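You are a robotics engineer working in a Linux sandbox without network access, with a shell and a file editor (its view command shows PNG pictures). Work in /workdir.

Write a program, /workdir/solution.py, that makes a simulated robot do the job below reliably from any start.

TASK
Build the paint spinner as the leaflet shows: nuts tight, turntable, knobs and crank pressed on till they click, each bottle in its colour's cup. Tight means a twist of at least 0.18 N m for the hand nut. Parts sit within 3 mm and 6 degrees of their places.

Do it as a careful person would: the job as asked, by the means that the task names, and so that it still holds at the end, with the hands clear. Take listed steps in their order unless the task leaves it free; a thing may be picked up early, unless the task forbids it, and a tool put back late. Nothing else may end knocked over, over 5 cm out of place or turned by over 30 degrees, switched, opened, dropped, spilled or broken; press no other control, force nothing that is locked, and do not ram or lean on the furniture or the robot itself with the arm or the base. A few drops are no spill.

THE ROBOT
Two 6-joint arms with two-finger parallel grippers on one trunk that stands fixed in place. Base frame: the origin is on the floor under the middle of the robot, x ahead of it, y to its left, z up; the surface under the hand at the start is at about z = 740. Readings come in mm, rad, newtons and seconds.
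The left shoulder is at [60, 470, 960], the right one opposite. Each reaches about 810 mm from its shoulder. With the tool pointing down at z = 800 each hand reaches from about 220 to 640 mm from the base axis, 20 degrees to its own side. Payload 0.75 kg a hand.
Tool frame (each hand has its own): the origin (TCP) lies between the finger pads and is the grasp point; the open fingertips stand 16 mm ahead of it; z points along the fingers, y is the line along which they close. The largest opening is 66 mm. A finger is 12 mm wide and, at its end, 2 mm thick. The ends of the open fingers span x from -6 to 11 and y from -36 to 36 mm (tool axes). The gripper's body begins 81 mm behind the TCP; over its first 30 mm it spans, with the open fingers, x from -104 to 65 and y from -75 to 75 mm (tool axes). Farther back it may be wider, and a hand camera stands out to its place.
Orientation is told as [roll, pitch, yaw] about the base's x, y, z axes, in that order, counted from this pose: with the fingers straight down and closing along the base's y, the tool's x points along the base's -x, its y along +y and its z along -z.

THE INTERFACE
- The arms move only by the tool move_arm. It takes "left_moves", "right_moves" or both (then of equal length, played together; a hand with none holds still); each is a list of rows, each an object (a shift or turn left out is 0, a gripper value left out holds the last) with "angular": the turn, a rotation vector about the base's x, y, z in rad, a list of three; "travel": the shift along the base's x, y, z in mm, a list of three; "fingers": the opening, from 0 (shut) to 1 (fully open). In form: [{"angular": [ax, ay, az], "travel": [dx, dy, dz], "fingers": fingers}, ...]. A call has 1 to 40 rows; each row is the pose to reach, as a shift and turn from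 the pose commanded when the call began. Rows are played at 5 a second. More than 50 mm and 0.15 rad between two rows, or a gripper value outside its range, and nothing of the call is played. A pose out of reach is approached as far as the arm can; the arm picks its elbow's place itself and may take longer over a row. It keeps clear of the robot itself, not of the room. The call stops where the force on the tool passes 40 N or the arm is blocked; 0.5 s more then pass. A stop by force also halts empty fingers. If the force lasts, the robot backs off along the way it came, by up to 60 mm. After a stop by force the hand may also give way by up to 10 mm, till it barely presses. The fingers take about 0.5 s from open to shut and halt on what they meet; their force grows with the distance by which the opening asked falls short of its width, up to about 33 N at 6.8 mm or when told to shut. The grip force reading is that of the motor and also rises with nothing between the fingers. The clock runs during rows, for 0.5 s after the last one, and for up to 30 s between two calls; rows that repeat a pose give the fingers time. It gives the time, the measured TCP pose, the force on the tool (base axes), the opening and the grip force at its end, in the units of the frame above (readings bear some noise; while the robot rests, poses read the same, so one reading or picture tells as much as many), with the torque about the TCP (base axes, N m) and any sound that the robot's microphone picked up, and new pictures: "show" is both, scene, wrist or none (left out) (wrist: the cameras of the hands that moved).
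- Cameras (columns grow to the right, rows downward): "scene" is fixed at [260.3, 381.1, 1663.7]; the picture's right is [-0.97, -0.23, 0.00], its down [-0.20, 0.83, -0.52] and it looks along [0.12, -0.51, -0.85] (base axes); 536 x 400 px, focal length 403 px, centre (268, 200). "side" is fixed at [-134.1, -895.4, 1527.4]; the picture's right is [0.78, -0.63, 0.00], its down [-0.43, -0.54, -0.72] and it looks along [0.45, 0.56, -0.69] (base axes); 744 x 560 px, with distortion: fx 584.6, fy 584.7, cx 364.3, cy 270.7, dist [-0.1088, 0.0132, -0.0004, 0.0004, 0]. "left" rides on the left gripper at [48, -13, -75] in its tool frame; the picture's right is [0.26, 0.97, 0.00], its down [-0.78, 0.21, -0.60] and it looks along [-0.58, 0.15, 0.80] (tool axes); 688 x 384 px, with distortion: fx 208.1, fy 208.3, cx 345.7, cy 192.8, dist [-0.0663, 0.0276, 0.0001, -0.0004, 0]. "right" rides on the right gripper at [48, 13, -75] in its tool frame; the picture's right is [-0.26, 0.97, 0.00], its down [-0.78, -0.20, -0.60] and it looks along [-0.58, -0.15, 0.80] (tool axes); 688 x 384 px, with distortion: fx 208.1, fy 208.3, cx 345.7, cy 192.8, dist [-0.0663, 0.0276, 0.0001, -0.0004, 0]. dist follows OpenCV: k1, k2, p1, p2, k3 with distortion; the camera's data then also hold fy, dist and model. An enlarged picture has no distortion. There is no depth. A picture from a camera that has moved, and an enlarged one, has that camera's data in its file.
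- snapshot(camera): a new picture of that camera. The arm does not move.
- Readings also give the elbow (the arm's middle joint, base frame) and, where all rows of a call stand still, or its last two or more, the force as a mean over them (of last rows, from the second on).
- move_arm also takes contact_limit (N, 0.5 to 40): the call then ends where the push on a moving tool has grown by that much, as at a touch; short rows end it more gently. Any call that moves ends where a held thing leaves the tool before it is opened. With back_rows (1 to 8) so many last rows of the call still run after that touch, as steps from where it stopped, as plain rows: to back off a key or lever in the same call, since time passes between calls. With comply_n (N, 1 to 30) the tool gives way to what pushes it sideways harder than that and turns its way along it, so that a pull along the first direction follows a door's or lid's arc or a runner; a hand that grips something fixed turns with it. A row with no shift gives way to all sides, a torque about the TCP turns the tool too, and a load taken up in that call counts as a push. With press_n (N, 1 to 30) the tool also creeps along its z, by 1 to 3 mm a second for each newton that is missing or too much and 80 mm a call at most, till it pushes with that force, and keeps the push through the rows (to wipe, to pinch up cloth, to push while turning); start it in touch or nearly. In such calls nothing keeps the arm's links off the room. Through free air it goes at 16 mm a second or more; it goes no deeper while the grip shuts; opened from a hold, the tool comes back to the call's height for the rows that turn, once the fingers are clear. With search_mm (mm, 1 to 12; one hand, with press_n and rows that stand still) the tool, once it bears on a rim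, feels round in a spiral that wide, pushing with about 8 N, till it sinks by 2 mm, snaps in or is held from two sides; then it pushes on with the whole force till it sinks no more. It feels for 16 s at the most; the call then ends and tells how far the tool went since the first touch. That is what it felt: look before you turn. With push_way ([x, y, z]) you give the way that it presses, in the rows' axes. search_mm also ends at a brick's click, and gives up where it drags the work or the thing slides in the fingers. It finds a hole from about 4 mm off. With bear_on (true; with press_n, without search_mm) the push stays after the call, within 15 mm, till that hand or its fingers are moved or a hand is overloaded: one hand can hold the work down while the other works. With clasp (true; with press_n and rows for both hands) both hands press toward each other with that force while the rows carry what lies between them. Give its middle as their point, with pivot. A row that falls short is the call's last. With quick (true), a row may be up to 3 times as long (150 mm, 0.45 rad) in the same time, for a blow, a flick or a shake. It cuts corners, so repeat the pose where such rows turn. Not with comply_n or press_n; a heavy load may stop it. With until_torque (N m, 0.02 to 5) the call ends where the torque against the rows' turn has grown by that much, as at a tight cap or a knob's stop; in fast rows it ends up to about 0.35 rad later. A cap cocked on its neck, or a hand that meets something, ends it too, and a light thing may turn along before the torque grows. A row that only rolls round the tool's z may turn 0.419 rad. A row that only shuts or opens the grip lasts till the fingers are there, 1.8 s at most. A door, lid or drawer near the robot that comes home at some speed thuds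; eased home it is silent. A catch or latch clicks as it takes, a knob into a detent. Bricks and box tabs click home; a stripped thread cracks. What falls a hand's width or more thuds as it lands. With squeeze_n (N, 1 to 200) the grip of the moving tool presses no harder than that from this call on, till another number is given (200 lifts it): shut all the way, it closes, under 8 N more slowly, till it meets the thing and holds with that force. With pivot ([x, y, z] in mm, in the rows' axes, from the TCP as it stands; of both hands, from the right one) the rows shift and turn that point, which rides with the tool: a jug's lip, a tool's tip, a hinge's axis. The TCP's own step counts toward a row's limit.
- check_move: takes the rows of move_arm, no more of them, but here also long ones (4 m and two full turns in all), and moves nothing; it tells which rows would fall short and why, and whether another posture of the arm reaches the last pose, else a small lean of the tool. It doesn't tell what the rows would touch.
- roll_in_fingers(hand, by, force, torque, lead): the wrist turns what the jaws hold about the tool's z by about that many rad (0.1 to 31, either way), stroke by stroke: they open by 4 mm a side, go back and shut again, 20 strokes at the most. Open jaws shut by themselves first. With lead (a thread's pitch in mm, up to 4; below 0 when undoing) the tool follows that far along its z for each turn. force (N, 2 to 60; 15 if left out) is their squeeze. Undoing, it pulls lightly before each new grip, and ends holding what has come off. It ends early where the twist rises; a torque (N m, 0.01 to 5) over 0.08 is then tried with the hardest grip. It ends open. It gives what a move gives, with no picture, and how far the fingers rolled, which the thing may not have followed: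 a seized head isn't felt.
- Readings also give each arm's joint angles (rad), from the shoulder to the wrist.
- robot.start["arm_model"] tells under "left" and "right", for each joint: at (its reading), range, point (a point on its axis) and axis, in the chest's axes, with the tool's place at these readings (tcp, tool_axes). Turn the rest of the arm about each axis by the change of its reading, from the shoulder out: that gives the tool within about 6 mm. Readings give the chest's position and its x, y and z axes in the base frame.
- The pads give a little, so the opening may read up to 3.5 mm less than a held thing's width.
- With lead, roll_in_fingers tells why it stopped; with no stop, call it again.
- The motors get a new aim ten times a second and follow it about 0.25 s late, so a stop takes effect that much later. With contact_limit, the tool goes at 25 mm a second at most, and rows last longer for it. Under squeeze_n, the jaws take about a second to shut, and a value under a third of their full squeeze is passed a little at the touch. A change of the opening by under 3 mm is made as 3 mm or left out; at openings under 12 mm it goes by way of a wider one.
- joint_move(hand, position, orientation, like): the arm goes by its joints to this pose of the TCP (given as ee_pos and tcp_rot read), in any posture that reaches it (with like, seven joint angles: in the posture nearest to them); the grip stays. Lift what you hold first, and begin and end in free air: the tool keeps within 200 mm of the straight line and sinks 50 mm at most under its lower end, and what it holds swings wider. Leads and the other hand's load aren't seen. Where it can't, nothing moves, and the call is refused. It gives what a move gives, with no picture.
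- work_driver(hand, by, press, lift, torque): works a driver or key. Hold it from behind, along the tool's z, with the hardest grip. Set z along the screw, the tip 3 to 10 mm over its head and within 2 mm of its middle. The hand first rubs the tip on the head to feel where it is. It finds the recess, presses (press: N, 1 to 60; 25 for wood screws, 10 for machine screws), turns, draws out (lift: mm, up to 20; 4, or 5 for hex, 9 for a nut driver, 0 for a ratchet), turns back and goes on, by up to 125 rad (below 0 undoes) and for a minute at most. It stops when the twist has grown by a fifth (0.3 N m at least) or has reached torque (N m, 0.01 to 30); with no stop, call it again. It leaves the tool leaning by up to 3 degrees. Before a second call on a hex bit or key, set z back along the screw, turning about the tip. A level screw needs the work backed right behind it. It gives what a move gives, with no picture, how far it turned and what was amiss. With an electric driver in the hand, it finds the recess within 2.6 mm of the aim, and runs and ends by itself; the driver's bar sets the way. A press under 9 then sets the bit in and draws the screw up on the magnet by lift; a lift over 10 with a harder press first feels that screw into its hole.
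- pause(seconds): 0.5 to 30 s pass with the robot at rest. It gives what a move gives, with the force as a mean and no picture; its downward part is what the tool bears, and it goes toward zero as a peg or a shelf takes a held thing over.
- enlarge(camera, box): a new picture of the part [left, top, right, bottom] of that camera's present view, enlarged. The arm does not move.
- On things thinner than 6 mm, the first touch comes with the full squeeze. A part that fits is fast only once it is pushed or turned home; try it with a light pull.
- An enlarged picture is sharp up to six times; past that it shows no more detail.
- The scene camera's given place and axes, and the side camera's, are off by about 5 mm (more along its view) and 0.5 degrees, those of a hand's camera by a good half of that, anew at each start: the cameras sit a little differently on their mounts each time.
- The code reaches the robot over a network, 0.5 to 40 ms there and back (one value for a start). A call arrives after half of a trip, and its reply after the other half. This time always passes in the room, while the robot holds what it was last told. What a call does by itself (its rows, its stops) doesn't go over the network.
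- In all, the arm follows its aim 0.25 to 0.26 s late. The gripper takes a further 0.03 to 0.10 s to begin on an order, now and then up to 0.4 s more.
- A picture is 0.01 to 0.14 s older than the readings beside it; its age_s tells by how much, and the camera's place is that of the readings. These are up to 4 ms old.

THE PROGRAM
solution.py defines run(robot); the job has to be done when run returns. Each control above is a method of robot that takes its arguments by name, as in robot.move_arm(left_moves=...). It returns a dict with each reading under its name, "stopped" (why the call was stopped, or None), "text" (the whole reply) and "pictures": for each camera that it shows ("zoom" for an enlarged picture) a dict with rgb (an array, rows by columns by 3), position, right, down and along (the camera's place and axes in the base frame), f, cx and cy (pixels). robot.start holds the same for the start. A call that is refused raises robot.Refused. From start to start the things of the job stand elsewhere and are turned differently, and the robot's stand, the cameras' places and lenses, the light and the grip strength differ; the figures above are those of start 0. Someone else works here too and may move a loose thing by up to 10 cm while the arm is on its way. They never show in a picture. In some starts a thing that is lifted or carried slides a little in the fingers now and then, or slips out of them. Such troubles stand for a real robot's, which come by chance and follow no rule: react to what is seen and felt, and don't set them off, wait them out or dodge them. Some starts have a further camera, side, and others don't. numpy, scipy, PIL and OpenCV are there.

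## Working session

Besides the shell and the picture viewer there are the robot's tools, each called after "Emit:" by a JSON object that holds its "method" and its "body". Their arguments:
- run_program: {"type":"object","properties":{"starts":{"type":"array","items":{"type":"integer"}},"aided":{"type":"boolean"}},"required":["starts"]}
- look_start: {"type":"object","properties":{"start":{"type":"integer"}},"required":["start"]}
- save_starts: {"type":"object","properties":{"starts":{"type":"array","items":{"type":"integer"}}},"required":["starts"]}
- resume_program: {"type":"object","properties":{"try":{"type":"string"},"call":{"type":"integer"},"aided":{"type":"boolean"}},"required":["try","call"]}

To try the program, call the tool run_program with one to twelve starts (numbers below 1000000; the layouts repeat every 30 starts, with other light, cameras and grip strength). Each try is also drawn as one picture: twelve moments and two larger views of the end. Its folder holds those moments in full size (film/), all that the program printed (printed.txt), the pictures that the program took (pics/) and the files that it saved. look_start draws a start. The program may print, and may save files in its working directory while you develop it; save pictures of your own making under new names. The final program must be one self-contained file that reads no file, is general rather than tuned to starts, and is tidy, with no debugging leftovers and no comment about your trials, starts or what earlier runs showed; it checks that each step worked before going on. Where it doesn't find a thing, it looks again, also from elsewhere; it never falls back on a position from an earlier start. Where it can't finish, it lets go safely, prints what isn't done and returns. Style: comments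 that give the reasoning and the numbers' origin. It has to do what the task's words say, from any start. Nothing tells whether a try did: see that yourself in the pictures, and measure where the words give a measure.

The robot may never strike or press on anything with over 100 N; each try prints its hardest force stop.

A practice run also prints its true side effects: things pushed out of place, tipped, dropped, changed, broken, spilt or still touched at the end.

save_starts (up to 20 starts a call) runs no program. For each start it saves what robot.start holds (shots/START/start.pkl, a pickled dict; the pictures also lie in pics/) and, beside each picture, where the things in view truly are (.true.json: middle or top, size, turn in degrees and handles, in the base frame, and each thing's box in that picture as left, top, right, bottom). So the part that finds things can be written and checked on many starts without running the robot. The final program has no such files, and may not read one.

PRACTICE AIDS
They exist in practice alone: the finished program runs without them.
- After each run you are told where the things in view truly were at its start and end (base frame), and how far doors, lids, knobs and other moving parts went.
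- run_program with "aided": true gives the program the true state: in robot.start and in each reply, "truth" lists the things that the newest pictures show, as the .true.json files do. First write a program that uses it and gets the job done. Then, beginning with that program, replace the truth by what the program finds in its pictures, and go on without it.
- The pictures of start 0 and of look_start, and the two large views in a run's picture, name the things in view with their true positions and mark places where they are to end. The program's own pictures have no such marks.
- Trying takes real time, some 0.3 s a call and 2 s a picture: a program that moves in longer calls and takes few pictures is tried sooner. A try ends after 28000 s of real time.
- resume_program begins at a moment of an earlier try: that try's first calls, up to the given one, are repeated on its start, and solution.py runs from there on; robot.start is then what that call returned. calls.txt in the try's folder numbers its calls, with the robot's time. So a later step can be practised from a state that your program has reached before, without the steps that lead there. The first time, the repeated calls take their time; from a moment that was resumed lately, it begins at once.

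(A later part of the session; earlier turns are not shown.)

```bash
cd /workdir && cat src/c_arm.py && cat exp/e3.py && cat exp/geo.py && cat tr.py mont.py
```

```text
# ---------------------------------------------------------------------------------------------
# The arms: geometry (from robot.start["arm_model"]) and motion against the joints' friction.
# ---------------------------------------------------------------------------------------------

SHOULDER = {"right": np.array([60.0, -470, 960]), "left": np.array([60.0, 470, 960])}
UPPER_ARM, FOREARM, HAND = np.array([59.55, 0, 300.0]), 300.0, 199.7
DOWN = np.diag([-1.0, 1, -1])                                   # the tool's axes at roll = pitch = yaw = 0
WRIST_TO_TOOL = np.array([[0, 0, 1.0], [0, 1, 0], [-1, 0, 0]])
# The joint ranges, less a margin; the elbow and the wrist's pitch also stay off their straight
# positions, where small moves of the tool need large moves of the joints.
JOINT_LOW = np.array([-2.9, -1.7, 0.46, -2.6, 0.2, -2.88])
JOINT_HIGH = np.array([2.9, 1.18, 2.95, 2.6, 2.1, 2.88])
STIFFNESS = np.array([30.0, 60, 55, 12, 20, 10])                # N m per rad


def links(side, q):
    """The elbow, the wrist and the tool's pose at these joint angles."""
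    A = rz(q[0]) @ ry(q[1])
    B = A @ ry(q[2] - np.pi / 2)
    W = B @ rx(q[3]) @ ry(q[4]) @ rx(q[5])
    elbow = SHOULDER[side] + A @ UPPER_ARM
    wrist = elbow + B[:, 0] * FOREARM
    return elbow, wrist, pose(W @ WRIST_TO_TOOL, wrist + W[:, 0] * HAND)


def forward(side, q):
    return links(side, q)[2]


def inverse(side, M):
    """Joint angles, elbow up, for one tool pose or a stack of them; a straight elbow if too far."""
    w = M[..., :3, 3] - M[..., :3, 2] * HAND - SHOULDER[side]
    upper, bend = np.linalg.norm(UPPER_ARM), np.arctan2(UPPER_ARM[0], UPPER_ARM[2])
    d = np.minimum(np.linalg.norm(w, axis=-1), upper + FOREARM - 0.01)
    q0 = np.arctan2(w[..., 1], w[..., 0])
    q1 = (np.arctan2(np.hypot(w[..., 0], w[..., 1]), w[..., 2]) - bend
          - np.arccos(np.clip((upper ** 2 + d ** 2 - FOREARM ** 2) / (2 * upper * d), -1, 1)))
    q2 = np.pi + bend - np.arccos(np.clip((upper ** 2 + FOREARM ** 2 - d ** 2) / (2 * upper * FOREARM), -1, 1))
    B = Rotation.from_euler("ZY", np.stack([q0, q1 + q2 - np.pi / 2], -1)).as_matrix()
    W = np.swapaxes(B, -1, -2) @ M[..., :3, :3] @ WRIST_TO_TOOL.T
    return np.stack([q0, q1, q2, np.arctan2(W[..., 1, 0], -W[..., 2, 0]), np.arccos(np.clip(W[..., 0, 0], -1, 1)),
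                     np.arctan2(W[..., 0, 1], W[..., 0, 2])], -1)


def jacobian(side, q):
    """The tool's turn and shift (base axes) for each rad of each joint."""
    elbow, wrist, M = links(side, q)
    A = rz(q[0])
    B = A @ ry(q[1] + q[2] - np.pi / 2)
    axes = np.array([UPWARD, A[:, 1], A[:, 1], B[:, 0], (B @ rx(q[3]))[:, 1], M[:3, 2]])
    points = np.array([SHOULDER[side], SHOULDER[side], elbow, wrist, wrist, wrist])
    return np.r_[axes.T, np.cross(axes, M[:3, 3] - points).T]


def hand_axes(yaw, lean=0.0):
    """Fingers down, closing level; a positive lean points them outward along the yaw."""
    return rz(yaw) @ ry(-lean) @ DOWN


def between(A, B, share):
    return pose(rot(rotvec(B[:3, :3] @ A[:3, :3].T) * share) @ A[:3, :3], A[:3, 3] + (B[:3, 3] - A[:3, 3]) * share)


def gap(A, B):
    return np.linalg.norm(A[:3, 3] - B[:3, 3]), np.linalg.norm(rotvec(A[:3, :3] @ B[:3, :3].T))


class Arm:
    """A joint trails its command by middle +- friction, by the way it last slid. Both are learnt
    as the arm moves and added to every command, so that the joints end where they are wanted."""

    def __init__(self, robot, side):
        self.robot, self.side = robot, side
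        self.offset = np.zeros(6)               # true joint angles less their readings
        self.middle = np.array([0, -0.016, -0.005, 0, -0.001, 0])
        self.friction = np.array([0.0025, 0.014, 0.008, 0.003, 0.005, 0.004])
        self.doubt = np.tile(np.diag([0.005, 0.002]) ** 2, (6, 1, 1))
        self.squeeze = None
        self.read(robot.start)
        self.forget_command()

    def read(self, reply):
        self.reply = reply
        R = Rotation.from_euler("xyz", reply[self.side + "_tcp_rot"]).as_matrix() @ DOWN
        self.q = inverse(self.side, pose(R, reply[self.side + "_ee_pos"]))
        self.width = reply[self.side + "_grip_width"]
        self.force = np.array(reply.get(self.side + "_mean force", reply[self.side + "_force"]))

    def forget_command(self):
        """The command isn't reported: after the robot has changed it, it is taken to be at rest."""
        self.command = self.q + self.middle
        self.doubt[:, 0, 0] += 0.01 ** 2

    @property
    def tool(self):
        return forward(self.side, self.q + self.offset)

    def joints_for(self, M):
        return inverse(self.side, M) - self.offset

    def send(self, commands, opening=None, **options):
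        """Plays joint commands as rows, split where a step is longer than a row may be."""
        start = forward(self.side, self.command)
        steps, last = [], self.command
        for c in commands:
            far, turn = gap(forward(self.side, last), forward(self.side, c))
            count = int(max(far / 48, turn / 0.143)) + 1
            steps += [last + (c - last) * (k + 1) / count for k in range(count)]
            last = c
        for k in range(0, len(steps), 40):
            rows = []
            for c in steps[k:k + 40]:
                M = forward(self.side, c)
                rows.append({"travel": (M[:3, 3] - start[:3, 3]).tolist(),
                             "angular": rotvec(M[:3, :3] @ start[:3, :3].T).tolist()})
                if opening is not None:
                    rows[-1]["fingers"] = float(np.clip(opening / 66, 0, 1))
            self.read(self.robot.move_arm(**{self.side + "_moves": rows}, **options))
            self.command, start = c, M
            if self.reply["stopped"]:
                self.forget_command()
                return False
        return True

    def follow(self, path, opening=None, learn=True, **options):
        """Plays joint angles, one set for each row, with the friction added."""
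        commands, last, lead = [], self.q, self.command - self.q
        way = np.zeros(6)
        for q in path:
            moving = abs(q - last) > 0.0004
            way = np.where(moving, np.sign(q - last), way)
            lead = np.where(moving, self.middle + way * self.friction, lead)
            last = np.where(moving, q, last)
            commands.append(last + lead)
        before = self.q
        done = self.send(commands, opening, **options)
        if done and learn:
            self.learn(way, self.q - before)
        return done

    def learn(self, way, moved):
        for j in np.flatnonzero(way):
            h = np.array([1, way[j]])
            P = self.doubt[j] + np.diag([0.001 + 0.01 * min(abs(moved[j]), 0.3), 0.0004]) ** 2
            gain = P @ h / (h @ P @ h + 0.0008 ** 2)
            miss = np.clip(self.command[j] - self.q[j] - self.middle[j] - way[j] * self.friction[j], -0.03, 0.03)
            self.middle[j] += gain[0] * miss
            self.friction[j] = np.clip(self.friction[j] + gain[1] * miss, 0.001, 0.03)
            self.doubt[j] = P - np.outer(gain, h @ P)

    def line(self, goal, step=35.0, start=None):
        """Joint angles along a straight line to a tool pose, slowing down at its end."""
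        start = self.tool if start is None else start
        far, turn = gap(start, goal)
        length = max(far / step, turn / 0.125)
        shares = np.linspace(0, 1, int(length + 0.6) + 2)[1:]
        if length > 0.7:
            shares = np.r_[np.linspace(0, 1 - 0.25 / length, int(length + 0.6) + 1)[1:], 1]
        return [self.joints_for(between(start, goal, s)) for s in shares]

    def move(self, goal, step=35.0, opening=None, **options):
        return self.follow(self.line(goal, step), opening, **options)

    def settle(self, goal, point=(0, 0, 0), within=0.4, tries=5):
        """Corrects the pose till a point on the tool is where it belongs."""
        for _ in range(tries):
            if np.linalg.norm(apply(self.tool, point) - apply(goal, point)) < within \
                    and gap(self.tool, goal)[1] < 0.003 + within / 100:
                return True
            if not self.follow([self.joints_for(goal)]):
                return False
        return False

    def fingers(self, opening, squeeze=None):
        options = {}
        if squeeze is not None and squeeze != self.squeeze:
            self.squeeze = options["squeeze_n"] = squeeze
        return self.send([self.command], opening, **options)
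import pickle
class Rec:
    def __init__(s,r): s.r=r;s.start=r.start;s.Refused=r.Refused;s.log=[]
    def __getattr__(s,n):
        def f(**k):
            o=getattr(s.r,n)(**k);s.log.append((n,k,{a:b for a,b in o.items() if a!='pictures'}));return o
        return f
def run(robot):
    np.set_printoptions(precision=1,suppress=True,linewidth=200)
    out=open('out.txt','w')
    def P(*a): print(*a,file=out,flush=True)
    robot=Rec(robot)
    A=Arm(robot,'right');A.offset=np.array([-0.0153, 0.0052, -0.0052, 0.0331, 0.0129, -0.0231])
    W=pose(rz(np.radians(-26.4)),(434,-289,748))
    def H(p,yaw=None,lean=0): return pose(hand_axes(heading(np.array(p)-SHOULDER['right']) if yaw is None else yaw,lean),p)
    def st(tag,goal=None):
        P(tag,'t',A.reply['t'],A.tool[:3,3],'err',None if goal is None else (A.tool[:3,3]-goal[:3,3],np.degrees(rotvec(A.tool[:3,:3]@goal[:3,:3].T))),'F',A.force,'w',A.width,A.reply['right_finger_force'],'lag',(A.command-A.q)*1e3,A.reply['stopped'],A.reply.get('sound'))
    def go(M,step=35,settle=True,**k):
        A.move(M,step,**k);st('move',M)
        for i in range(4*settle):
            if gap(A.tool,M)[0]<0.4:break
            A.settle(M,tries=1);st('  settle',M)
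    def pic(n):
        p=robot.enlarge(camera='right',box=[230,40,470,260])['pictures']['zoom'];cv2.imwrite(n+'.png',p['rgb'][:,:,::-1])
    def tru(n): P([t for t in robot.snapshot(camera='side')['truth'] if t['name']==n])
    post=apply(W,(-137.6,10.1,0))
    go(H((370,-68,860)),settle=False,opening=40);go(H((370,-68,800)));go(H((370,-68,776)),10);pic('s0');A.fingers(0,15);st('grip');pic('s1')
    go(H((370,-68,860)),settle=False);go(H(post+[0,0,105]),settle=False);go(H(post+[0,0,90]),10);pic('s2');go(H(post+[0,0,31]),8,False);pic('s3');A.fingers(30);go(H(post+[0,0,120]),settle=False);tru('spacer')
    go(H((269,-500,870)),settle=False,opening=45);go(H((269,-500,800)));go(H((269,-500,764.5)),10);pic('n0');A.fingers(0,15);st('grip');pic('n1')
    go(H((269,-500,860)),settle=False);go(H(post+[0,0,100]),settle=False);go(H(post+[0,0,78]),10);pic('n2')
    for z in(74,72,70,68,66,64): go(H(post+[0,0,z]),10,False)
    pic('n3');tru('hand nut')
    for k in range(2):
        r=robot.roll_in_fingers(hand='right',by=6.28,lead=3,force=10);P(r['text']);A.read(r);A.forget_command();st('rolled');tru('hand nut');pic('n%d'%(4+k))
    go(H(post+[0,0,130]),settle=False);A.fingers(0,200);st('shut')
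    p=apply(W,(-60,-50,0));go(H(p+[0,0,130]),settle=False);go(H(p+[0,0,20]))
    for z in range(18,10,-1): A.move(H(p+[0,0,z]),learn=False);st('down %d'%z)
    c0=A.command.copy();J=jacobian('right',A.q)[3:]/1000
    for F in(5,10,15,20,25,30,0):
        A.send([c0+J.T@[0,0,-F]/STIFFNESS]*3);st('push %d'%F);P('    dq',(A.q-c0)*1e3,A.reply['right_moment']);pic('f%d'%F)
    go(H(p+[0,0,100]),settle=False,opening=50);cup=apply(W,(48.2,-63,0));go(H(cup+[0,0,100],-0.46),settle=False);go(H(cup+[0,0,50],-0.46));pic('c0')
    pickle.dump(robot.log,open('log.pkl','wb'))
    go(H(cup+[0,0,20],-0.46),10);A.fingers(0,30);st('cup');pic('c1')
    go(H(cup+[-30,-55,20],-0.46),8,False);A.fingers(50);go(H(cup+[-30,-55,120],-0.46),settle=False);tru('spinner base')
    pickle.dump(robot.log,open('log.pkl','wb'))
import sys;sys.path.insert(0,'/workdir')
exec(open('/workdir/src/a_geom.py').read());exec(open('/workdir/src/b_shape.py').read())
import pickle
from mont import mont
class V:
    def __init__(s,p):
        s.rgb=p['rgb'];s.f=np.array([p['f'],p.get('fy',p['f'])]);s.c=np.array([p['cx'],p['cy']]);s.d=p.get('dist')
        s.pose=pose(np.array([p['right'],p['down'],p['along']]).T,p['position'])
        u,_,vt=np.linalg.svd(s.pose[:3,:3]);s.pose[:3,:3]=u@vt
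        s.img=cv2.GaussianBlur(s.rgb.astype(np.float32),(0,0),0.7)
    def px(s,X):
        xy=X[...,:2]/np.maximum(X[...,2:],1)
        if s.d is not None:
            k1,k2,p1,p2,_=s.d;x,y=xy[...,0],xy[...,1];r2=x*x+y*y;g=1+k1*r2+k2*r2*r2
            xy=np.stack([x*g+2*p1*x*y+p2*(r2+2*x*x),y*g+p1*(r2+2*y*y)+2*p2*x*y],-1)
        return xy*s.f+s.c-0.5
def samples(v,sh,P,sp=5,mask=None):
    eye=inv(P)[:3,3];X,Tn,N,col=sh.edges(eye,sp*max(P[2,3],100)/v.f[0])
    d=X-eye;L=np.linalg.norm(d,axis=1);ok=sh.hit(eye,d/L[:,None])>L-0.6
    Xc=apply(P,X);uv=v.px(Xc);H,W=v.rgb.shape[:2]
    ok&=(Xc[:,2]>20)&(uv[:,0]>3)&(uv[:,1]>3)&(uv[:,0]<W-4)&(uv[:,1]<H-4)
    X,Tn,Xc,uv,N=X[ok],Tn[ok],Xc[ok],uv[ok],N[ok]
    t=unit(v.px(apply(P,X+0.1*Tn))-uv);n=t[:,::-1]*(1,-1)
    if mask is not None:
        ok=~mask[uv[:,1].astype(int),uv[:,0].astype(int)];X,uv,n,N=X[ok],uv[ok],n[ok],N[ok]
    return X,uv,n,N
def measure(v,uv,n,L):
    s=np.arange(-L-1,L+1.1,0.5);m=(uv[:,None]+n[:,None]*s[None,:,None]).astype(np.float32)
    I=cv2.remap(v.img,m[...,0],m[...,1],cv2.INTER_CUBIC,borderMode=cv2.BORDER_REPLICATE)
    g=np.linalg.norm(I[:,2:]-I[:,:-2],axis=2);s=s[1:-1]
    pk=(g[:,1:-1]>=g[:,2:])&(g[:,1:-1]>g[:,:-2]);sc=pk*np.minimum(g[:,1:-1],25)*np.exp(-0.5*(s[1:-1]/(0.6*L))**2)
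    k=sc.argmax(1)+1;i=np.arange(len(uv));a,b,c=g[i,k-1],g[i,k],g[i,k+1]
    return s[k]+0.25*(a-c)/np.minimum(a-2*b+c,-1e-6),np.clip((b-2)/10,0,1)*(sc.max(1)>0)
def jac(v,P,X,n):
    Xc=apply(P,X);G=np.stack([((v.px(Xc+0.01*e)-v.px(Xc))*n).sum(1)/0.01 for e in np.eye(3)],1)@P[:3,:3]
    return np.c_[np.cross(X,G),G]
def fit(v,sh,P,Ls,sig,mask=None):
    P0=P.copy();I0=np.diag(1/np.array(sig,float)**2)
    for L in Ls:
        X,uv,n,_=samples(v,sh,P,mask=mask)
        if len(X)<8:return P,0,9
        r,w0=measure(v,uv,n,L);J=jac(v,P,X,n);d=np.zeros(6);e=to_twist(inv(P0)@P)
        for it in range(5):
            w=w0/(1+((r-J@d)/(0.25*L))**2)**2/(0.3*L)**2
            d=np.linalg.solve(J.T@(J*w[:,None])+I0,J.T@(w*r)-I0@e)
        P=P@from_twist(d);res=r-J@d
    good=(abs(res)<1)&(w0>0.2)
    return P,good.mean(),np.sqrt((res[good]**2).mean()) if good.any() else 9
def draw(v,sh,P,k=1,mask=None,im=None,gam=0.7):
    if im is None: im=cv2.resize(((v.rgb/255.)**gam*255).astype(np.uint8),None,fx=k,fy=k,interpolation=cv2.INTER_CUBIC)
    for u in samples(v,sh,P,4/k,mask)[1]: cv2.circle(im,tuple(np.round(((u+0.5)*k-0.5)*16).astype(int)),10,(0,255,0),-1,cv2.LINE_AA,4)
    return im
def base_shape(p):
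    s=Shape().block((-p['a'],-p['b'],-8),(p['a'],p['b'],-0.3),0);s.lines=s.lines[:1]
    for x in(p['xs'],(p['xs']+p['xc'])/2,p['xc']): s.lathe([(p['rp'],0),(p['rp'],p['hp']-2),(p['rp']-1.5,p['hp']),(0,p['hp'])],0,(x,p['y']),skip=(0,1))
    for x in(-p['xp'],p['xp']): s.lathe([(p['rq'],0),(p['rq'],p['hq']-1.5),(p['rq']-1.2,p['hq']),(0,p['hq'])],0,(x,p['y']),skip=(0,1))
    for k in range(3): s.lathe([(p['ro'],0),(p['ro'],p['hc']),(p['ri'],p['hc']),(p['ri'],0)],0,(p['x0']+k*p['dx'],p['yc']),skip=(3,))
    return s
BP=dict(a=154.7,b=84.7,xs=-45.2,xc=75.4,rp=3,hp=28,y=10.1,xp=137.8,rq=3,hq=55,ro=15.8,ri=12.6,hc=18,x0=48.3,dx=42.1,yc=-63)
def refine(build,p,items,names,rounds=4,L=3,sig=(1,1,1,100,100,100)):
    """items: list of [view,P,mask]; joint refinement of dimensions and poses"""
    for rd in range(rounds):
        sh=build(p);H=np.eye(len(names))/2.**2;g=np.zeros(len(names));back=[]
        alt=[build({**p,k:p[k]+0.01}) for k in names]
        for it in items:
            v,P,mask=it[:3];sg=it[3] if len(it)>3 else sig
            P,fr,rms=fit(v,sh,P,[L,L],sg,mask);it[1]=P
            eye=inv(P)[:3,3];sp=4*max(P[2,3],100)/v.f[0]
            XA=sh.edges(eye,sp)[0];X,uv,n,_=samples(v,sh,P,4,mask)
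            from scipy.spatial import cKDTree
            r,w=measure(v,uv,n,L);w=w/(1+(r/(0.3*L))**2)**2/0.5**2
            D=[]
            for a in alt:
                XB=a.edges(eye,sp)[0];dd,j=cKDTree(XB).query(X);Y=np.where(dd[:,None]<0.05,XB[j],X)
                D.append(((v.px(apply(P,Y))-uv)*n).sum(1)/0.01)
            D=np.array(D).T;J=jac(v,P,X,n)
            A=J.T@(J*w[:,None])+np.diag(1/np.array(sg,float)**2);B=J.T@(D*w[:,None])
            H+=D.T@(D*w[:,None])-B.T@np.linalg.solve(A,B);g+=D.T@(w*r)-B.T@np.linalg.solve(A,J.T@(w*r));back.append((A,B,J.T@(w*r)))
        d=np.linalg.solve(H,g)
        for it,(A,B,c) in zip(items,back): it[1]=it[1]@from_twist(np.linalg.solve(A,c-B@d))
        p={**p,**{k:p[k]+x for k,x in zip(names,d)}}
    sd=np.sqrt(np.diag(np.linalg.inv(H)))
    print(' '.join('%s=%.2f(%.2f)'%(k,p[k],s) for k,s in zip(names,sd)))
    return p
import json,glob,pickle,numpy as np
def truth(s):
    T={}
    for f in glob.glob(f'/workdir/shots/{s}/pics/*.true.json'):
        for t in json.load(open(f))['things']:
            T[(t['name'],tuple(t['centre']))]=t
    return [T[k] for k in sorted(T)]
def start(s): return pickle.load(open(f'/workdir/shots/{s}/start.pkl','rb'))
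import cv2,numpy as np
def mont(ims,fn,cols=2,w=None,labels=None):
    ims=[i.copy() for i in ims]
    if w: ims=[cv2.resize(i,(w,int(i.shape[0]*w/i.shape[1])),interpolation=cv2.INTER_AREA if w<i.shape[1] else cv2.INTER_CUBIC) for i in ims]
    H=max(i.shape[0] for i in ims);W=max(i.shape[1] for i in ims)
    rows=(len(ims)+cols-1)//cols;o=np.zeros((rows*H,cols*W,3),np.uint8)
    for k,i in enumerate(ims):
        i=np.ascontiguousarray(i)
        if labels: cv2.putText(i,str(labels[k]),(4,16),0,0.5,(0,255,255),1,cv2.LINE_AA)
        o[k//cols*H:k//cols*H+i.shape[0],k%cols*W:k%cols*W+i.shape[1]]=i
    cv2.imwrite(fn,o[:,:,::-1],[cv2.IMWRITE_JPEG_QUALITY,92] if fn.endswith('jpg') else [])
```

View /workdir/start0/pics/000_side.png

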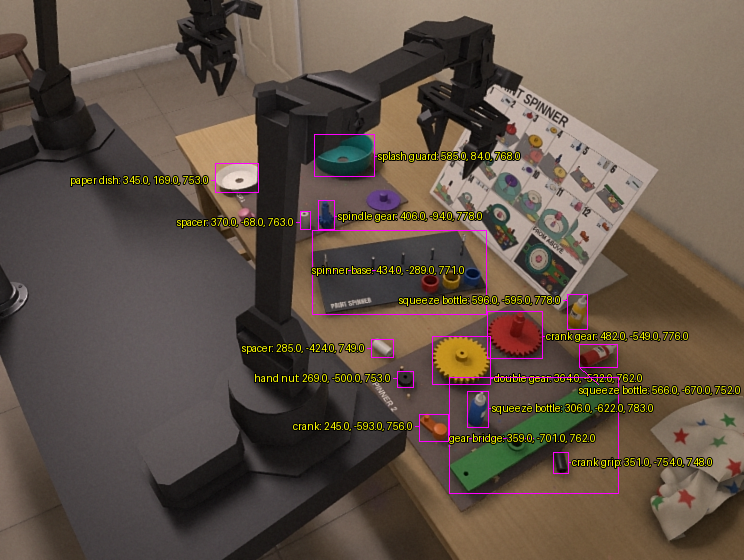

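```bash
cd /workdir && ls v runs runs/003_start0 runs/006_start1 runs/007_start0 && cat runs/007_start0/out.txt | cut -c1-220 | head -70
```

```text
runs:
003_start0
004_start0
005_start0
005_start1
005_start17
005_start4
006_start1
006_start11
006_start28
007_start0

runs/003_start0:
calls.txt
film
film.png
pics
printed.txt
solution.py
z0.png
z1.png
z2.png
z3.png
z4.png
z5.png
z6.png
z7.png
z_all.png
z_base.png
z_m1.png
z_m2.png
z_side.png

runs/006_start1:
calls.txt
film
film.png
log.pkl
pics
printed.txt
solution.py

runs/007_start0:
c0.png
c1.png
calls.txt
f0.png
f10.png
f15.png
f20.png
f25.png
f30.png
f5.png
film
film.png
log.pkl
n0.png
n1.png
n2.png
n3.png
n4.png
n5.png
out.txt
pics
printed.txt
s0.png
s1.png
s2.png
s3.png
solution.py

v:
a.jpg
b.jpg
leaf.png
p1.jpg
p11.jpg
sc0.jpg
sc1.jpg
sc2.jpg
move t 2.8 [370.2 -69.  857.2] err (array([ 0.2, -1. , -2.8]), array([-0.5,  0.2,  0.1])) F [-3.9 -3.9 -0.2] w 40.0 0.0 lag [ 3.1 -9.2 -9.8 -0.7 -0.3 -2.2] None None
move t 3.9 [369.  -68.1 800.4] err (array([-1. , -0.1,  0.4]), array([ 0.1,  0. , -0. ])) F [ 0.7 -0.1  1.5] w 40.0 0.0 lag [ 1.8 -5.9  1.3  4.  -8.   4.1] None None
  settle t 4.7 [370.8 -69.1 798.9] err (array([ 0.8, -1.1, -1.1]), array([-0.1,  0.2,  0. ])) F [-1.6 -2.2  0.1] w 40.0 0.0 lag [ 0.1 -9.  -9.5 -1.7 -1.4  1.6] None None
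  settle t 5.4 [371.2 -69.1 798.3] err (array([ 1.2, -1.1, -1.7]), array([ 0. , -0.2,  0.1])) F [ 3.   3.9 -0.9] w 40.0 0.1 lag [  4.6 -36.5  -3.4   1.1   0.2   8.6] None None
  settle t 6.1 [368.8 -68.4 798.2] err (array([-1.2, -0.4, -1.8]), array([ 0.1,  0.3, -0.3])) F [-0.3 -0.9 -1.9] w 40.0 0.2 lag [  4.5 -37.9 -15.4  -0.3   4.8   6.5] None None
  settle t 6.9 [369.2 -68.5 798.6] err (array([-0.8, -0.5, -1.4]), array([-0.2,  0.1, -0. ])) F [ 0.4 -0.5 -2.1] w 40.0 0.0 lag [  2.9 -39.2 -16.5   0.1   4.4  -1.1] None None
move t 8.0 [370.8 -66.5 779.4] err (array([0.8, 1.5, 3.4]), array([ 0.2, -0.3,  0.1])) F [1.2 0.6 1.6] w 40.0 0.0 lag [-0.6 -5.2 -0.8  3.8 -3.2 -2. ] None None
  settle t 8.7 [370.  -66.8 776.3] err (array([0. , 1.2, 0.3]), array([0.2, 0.1, 0.2])) F [0.7 1.3 1.1] w 40.0 0.1 lag [-0.2 -6.9  2.  -1.3 -3.2  4.2] None None
  settle t 9.5 [370.2 -67.2 776.3] err (array([0.2, 0.8, 0.3]), array([ 0. , -0. , -0.2])) F [ 0.5  0.6 -0.4] w 40.0 0.1 lag [ -1.  -39.    4.7  -1.9  -4.9   5.2] None None
  settle t 10.2 [369.7 -68.6 774.1] err (array([-0.3, -0.6, -1.9]), array([-0.1,  0. , -0.2])) F [ 2.3  3.5 -1.7] w 40.0 0.1 lag [ -0.  -41.1   0.8  -1.8  -0.6  -1.3] None None
  settle t 11.0 [370.3 -67.6 777. ] err (array([0.3, 0.4, 1. ]), array([-0.2,  0.1, -0.1])) F [-0.8 -1.5 -2. ] w 40.0 0.0 lag [ -0.3 -42.1  -5.9  -2.1  -5.   -3.3] None None
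grip t 12.9 [371.  -67.3 777.1] err None F [ 1.2  1.4 -0.8] w 16.9 12.3 lag [ -0.3 -41.5  -6.8   0.4  -0.7  -2.8] None None
move t 14.1 [369.  -68.8 856.7] err (array([-1. , -0.8, -3.3]), array([-0.2,  0.2,  0.2])) F [-0.5  0.4 -2.2] w 16.9 11.9 lag [ -0.5 -44.5 -13.2  -1.    2.    0.3] None None
move t 15.9 [ 317.4 -214.6  856.7] err (array([2.2, 4.2, 3.7]), array([ 0.2, -0.4,  0.5])) F [ 1.8  2.6 -0.8] w 16.9 12.5 lag [ -5.4 -44.3  15.5   0.6  -8.8   1.1] None None
move t 17.2 [ 313.1 -220.8  837.8] err (array([-2.1, -2. , -0.2]), array([ 0. , -0.2, -0.5])) F [ 0.1 -0.3  1.6] w 16.9 12.7 lag [-6.  -2.9  1.   3.3 -0.4 -5. ] None None
  settle t 17.9 [ 315.9 -219.3  838.3] err (array([ 0.7, -0.5,  0.3]), array([-0.1, -0. ,  0.1])) F [-2.8 -1.9  0.1] w 16.9 12.6 lag [-4.6 -3.8 -6.7  6.  -1.7 -2.8] None None
  settle t 18.7 [ 315.1 -219.   838. ] err (array([-0.1, -0.3, -0. ]), array([ 0.1,  0.2, -0. ])) F [1.2 0.3 1.9] w 16.9 13.0 lag [ 2.2 -3.6  3.8  0.2 -3.8  3.6] None None
move t 21.4 [ 315.6 -218.7  780.4] err (array([0.3, 0.1, 1.4]), array([-0.1, -0.1, -0.2])) F [-0.9  0.4  7.9] w 16.6 16.1 lag [ 0.8 -0.2  4.7  3.3 -7.3 -5.8] None None
move t 24.1 [ 315.1 -217.5  868.9] err (array([-0.1,  1.3,  0.9]), array([ 0.5, -0.4,  0.1])) F [ 0.6 -0.6 -2.7] w 29.6 0.1 lag [ -6.9 -33.  -11.5   2.2   6.5  -5.8] None None
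[{'name': 'spacer', 'centre': [315.0, -220.0, 766.0], 'size': [18.0, 17.0, 34.0], 'yaw': -101.0, 'tilt': 0, 'foot_top_z': [749.0, 783.0]}, {'name': 'spacer', 'centre': [285.0, -424.0, 749.0], 'size': [18.0, 17.0, 34.0], 
move t 26.5 [ 270.9 -499.6  871.5] err (array([1.9, 0.4, 1.5]), array([-0.3, -0.4, -0. ])) F [ 2.1  0.5 -0.6] w 44.7 0.2 lag [-13.  -30.1   5.6   5.6   6.9 -15.7] None None
move t 27.7 [ 265.7 -500.2  796.5] err (array([-3.3, -0.2, -3.5]), array([ 0.2,  0.8, -0.3])) F [ 0.  -0.5  1.6] w 44.7 0.1 lag [-7.4 -8.1  2.6  1.4  5.2 -8.8] None None
  settle t 28.4 [ 272.1 -501.2  803.4] err (array([ 3.1, -1.2,  3.4]), array([-0.3, -0.7,  0.1])) F [-0.5  0.4 -3.6] w 44.7 0.1 lag [ -0.9 -28.7  -5.6   6.1   4.6  -6.8] None None
  settle t 29.1 [ 268.5 -499.7  799.7] err (array([-0.5,  0.3, -0.3]), array([0.1, 0.3, 0.1])) F [1.4 0.  1.6] w 44.7 0.2 lag [-0.7 -6.7  6.4  3.3 -1.4 -4.8] None None
  settle t 29.9 [ 268.  -499.3  799.9] err (array([-1. ,  0.7, -0.1]), array([0.1, 0. , 0.3])) F [ 2.6 -0.5 -1.9] w 44.7 0.1 lag [ -1.2 -29.7   3.   -2.2   0.2   3.9] None None
  settle t 30.6 [ 268.2 -500.3  799.9] err (array([-0.8, -0.3, -0.1]), array([-0.1, -0. , -0. ])) F [-1.7  1.5  1.3] w 44.7 0.1 lag [  0.   -3.7 -10.2   0.5   6.5   1.3] None None
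move t 32.2 [ 267.3 -500.   763.5] err (array([-1.7, -0. , -1. ]), array([0.1, 0.5, 0. ])) F [-0.4  0.8  1.8] w 44.7 0.0 lag [ 0.6 -8.6  2.6  3.3 -2.6 -2.2] None None
  settle t 32.9 [ 269.8 -500.   765. ] err (array([0.8, 0. , 0.5]), array([ 0.2, -0.3, -0.4])) F [ 1.5  0.2 -2. ] w 44.7 0.2 lag [  3.5 -30.7   2.6  -8.5  -0.6   8.8] None None
  settle t 33.6 [ 268.7 -499.9  765. ] err (array([-0.3,  0.1,  0.5]), array([ 0.1,  0.2, -0.6])) F [-0.9  0.   1.2] w 44.7 0.0 lag [ 4.6 -5.4  3.7 -6.5 -1.3  5.7] None None
  settle t 34.4 [ 269.3 -499.6  764.8] err (array([0.3, 0.4, 0.3]), array([-0.2, -0. ,  0.8])) F [1.2 0.9 1.9] w 44.7 0.1 lag [-0.7 -4.4  2.8  3.3 -3.3 -0.7] None None
  settle t 35.1 [ 269.6 -500.1  764.7] err (array([ 0.6, -0.1,  0.2]), array([-0.1, -0.2, -0.4])) F [1.1 0.6 2.3] w 44.7 0.0 lag [ -8.4  -3.9   2.8   8.9  -1.3 -12.1] None None
grip t 37.7 [ 269.2 -500.5  764.6] err None F [0.1 0.  1.5] w 0.0 20.7 lag [ -6.2  -3.8   1.6   8.9  -0.2 -10. ] None None
move t 39.1 [ 270.  -499.9  860.3] err (array([1. , 0.1, 0.3]), array([ 0.4, -0.5, -0.3])) F [-0.3  0.6 -2.8] w 0.0 19.9 lag [  6.5 -26.3 -11.3  -2.5   6.8   8. ] None None
move t 41.4 [ 313.8 -218.4  847. ] err (array([-1.4,  0.4, -1. ]), array([-0.5,  0.2, -0.2])) F [-1.2 -2.4  0.8] w 0.0 20.4 lag [-0.9 -6.5 -8.2  3.  -0.1 -8. ] None None
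move t 42.6 [ 317.1 -221.2  826.6] err (array([ 1.9, -2.4,  0.6]), array([-0.1,  0.2, -0.6])) F [0.4 0.2 1.7] w 0.0 20.9 lag [-3.1 -6.2  7.   2.  -8.3 -5.6] None None
  settle t 43.3 [ 315.  -219.8  824.3] err (array([-0.3, -1. , -1.7]), array([0. , 0. , 0.2])) F [0.8 0.9 1.4] w 0.0 19.8 lag [ 4.4 -8.1  1.7 -0.4 -1.   0.3] None None
  settle t 44.1 [ 314.8 -219.5  824.4] err (array([-0.4, -0.8, -1.6]), array([-0.1, -0. ,  0.2])) F [ 0.5 -0.4 -1.7] w 0.0 20.3 lag [  4.1 -32.  -14.3   1.6   7.3   6.9] None None
  settle t 44.8 [ 315.2 -218.1  825.4] err (array([-0.1,  0.6, -0.6]), array([ 0.1, -0.1, -0.2])) F [ 0.2 -0.3 -2.4] w 0.0 20.5 lag [  3.  -32.9 -14.7   2.3  11.3   2.3] None None
  settle t 45.5 [ 315.  -218.6  826.5] err (array([-0.2,  0.2,  0.5]), array([-0.3,  0.2, -0.1])) F [ 0.4 -1.  -2.7] w 0.0 20.4 lag [ -5.  -34.4  -9.1   2.1   0.3  -6.7] None None
move t 46.5 [ 315.6 -219.5  823.7] err (array([ 0.3, -0.8,  1.7]), array([ 0.1, -0. , -0.1])) F [0.4 1.  0.7] w 0.0 20.9 lag [-2.3 -2.8  3.3  2.7 -7.9 -4. ] None None
move t 47.3 [ 314.5 -219.5  820.7] err (array([-0.8, -0.7,  0.7]), array([ 0. , -0. , -0.2])) F [0.  0.2 2. ] w 0.0 20.3 lag [ 4.9  1.  -0.9  0.6 -6.9  0.5] None None
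move t 48.0 [ 314.3 -219.1  818. ] err (array([-0.9, -0.3, -0. ]), array([-0.1, -0.1,  0.3])) F [-4.2 -5.9  7.4] w 0.0 20.3 lag [  2.6   1.9 -16.3   3.6  -5.6  -4.8] None None
move t 48.7 [ 316.  -217.7  818. ] err (array([0.8, 1. , 2. ]), array([ 0.1, -0.1, -0.1])) F [-5.  -4.6  7.7] w 0.0 20.1 lag [ -4.    4.3 -11.4   4.2 -10.5  -3.1] None None
move t 49.7 [ 316.5 -217.4  818. ] err (array([1.3, 1.3, 4. ]), array([ 0.2, -0.3, -0.2])) F [-2.2 -2.5 21.2] w 0.0 20.5 lag [ -4.4  11.3   6.6   5.3 -16.8 -11.5] None None
move t 50.6 [ 316.7 -217.2  817.8] err (array([1.4, 1.5, 5.8]), array([ 0.5, -0.4, -0.2])) F [-6.6 -4.8 32.3] w 0.0 19.9 lag [ -3.4  23.2   9.    2.3 -21.3 -11.3] None None
[{'name': 'hand nut', 'centre': [400.0, 73.0, 753.0], 'size': [26.0, 26.0, 15.0], 'yaw': -21.0, 'tilt': 0, 'foot_top_z': [746.0, 761.0]}, {'name': 'hand nut', 'centre': [248.0, -478.0, 753.0], 'size': [26.0, 26.0, 15.0],
t: 52.8
left_ee_pos: [280.9, 75.3, 1051.0]
left_tcp_rot: [0.014, 0.005, 0.0]
left_force: [-0.8, 2.5, -1.4]
left_mean force: [-1.35, 2.6, -1.74]
left_moment: [-0.13, -0.02, 0.01]
left_grip_width: 66.0
left_finger_force: 0.0
left_joint angles: [1.061, 0.34, 0.0, 1.138, -0.002, 1.677, 1.061]
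left_elbow: [135.8, 334.1, 1222.9]
right_ee_pos: [311.8, -220.7, 818.8]
right_tcp_rot: [-0.021, 0.012, 0.796]
right_force: [0.9, 1.5, -1.2]
right_mean force: [0.8, 1.31, 3.23]
right_moment: [0.05, -0.1, 0.02]
right_grip_width: 0.0
right_finger_force: 20.6
right_joint angles: [0.792, 0.293, 0.0, 2.059, -0.028, 0.801, 0.014]
right_elbow: [161.0, -368.1, 1230.1]
chest position: [0.0, -0.1, 960.0]
chest axes: [[1.0, 0.0, 0.0], [0.0, 1.0, 0.0], [0.0, 0.0, 1.0]]
fingers rolled: 0.0
strokes: 0
stopped: the jaws are shut, and hold nothing
```

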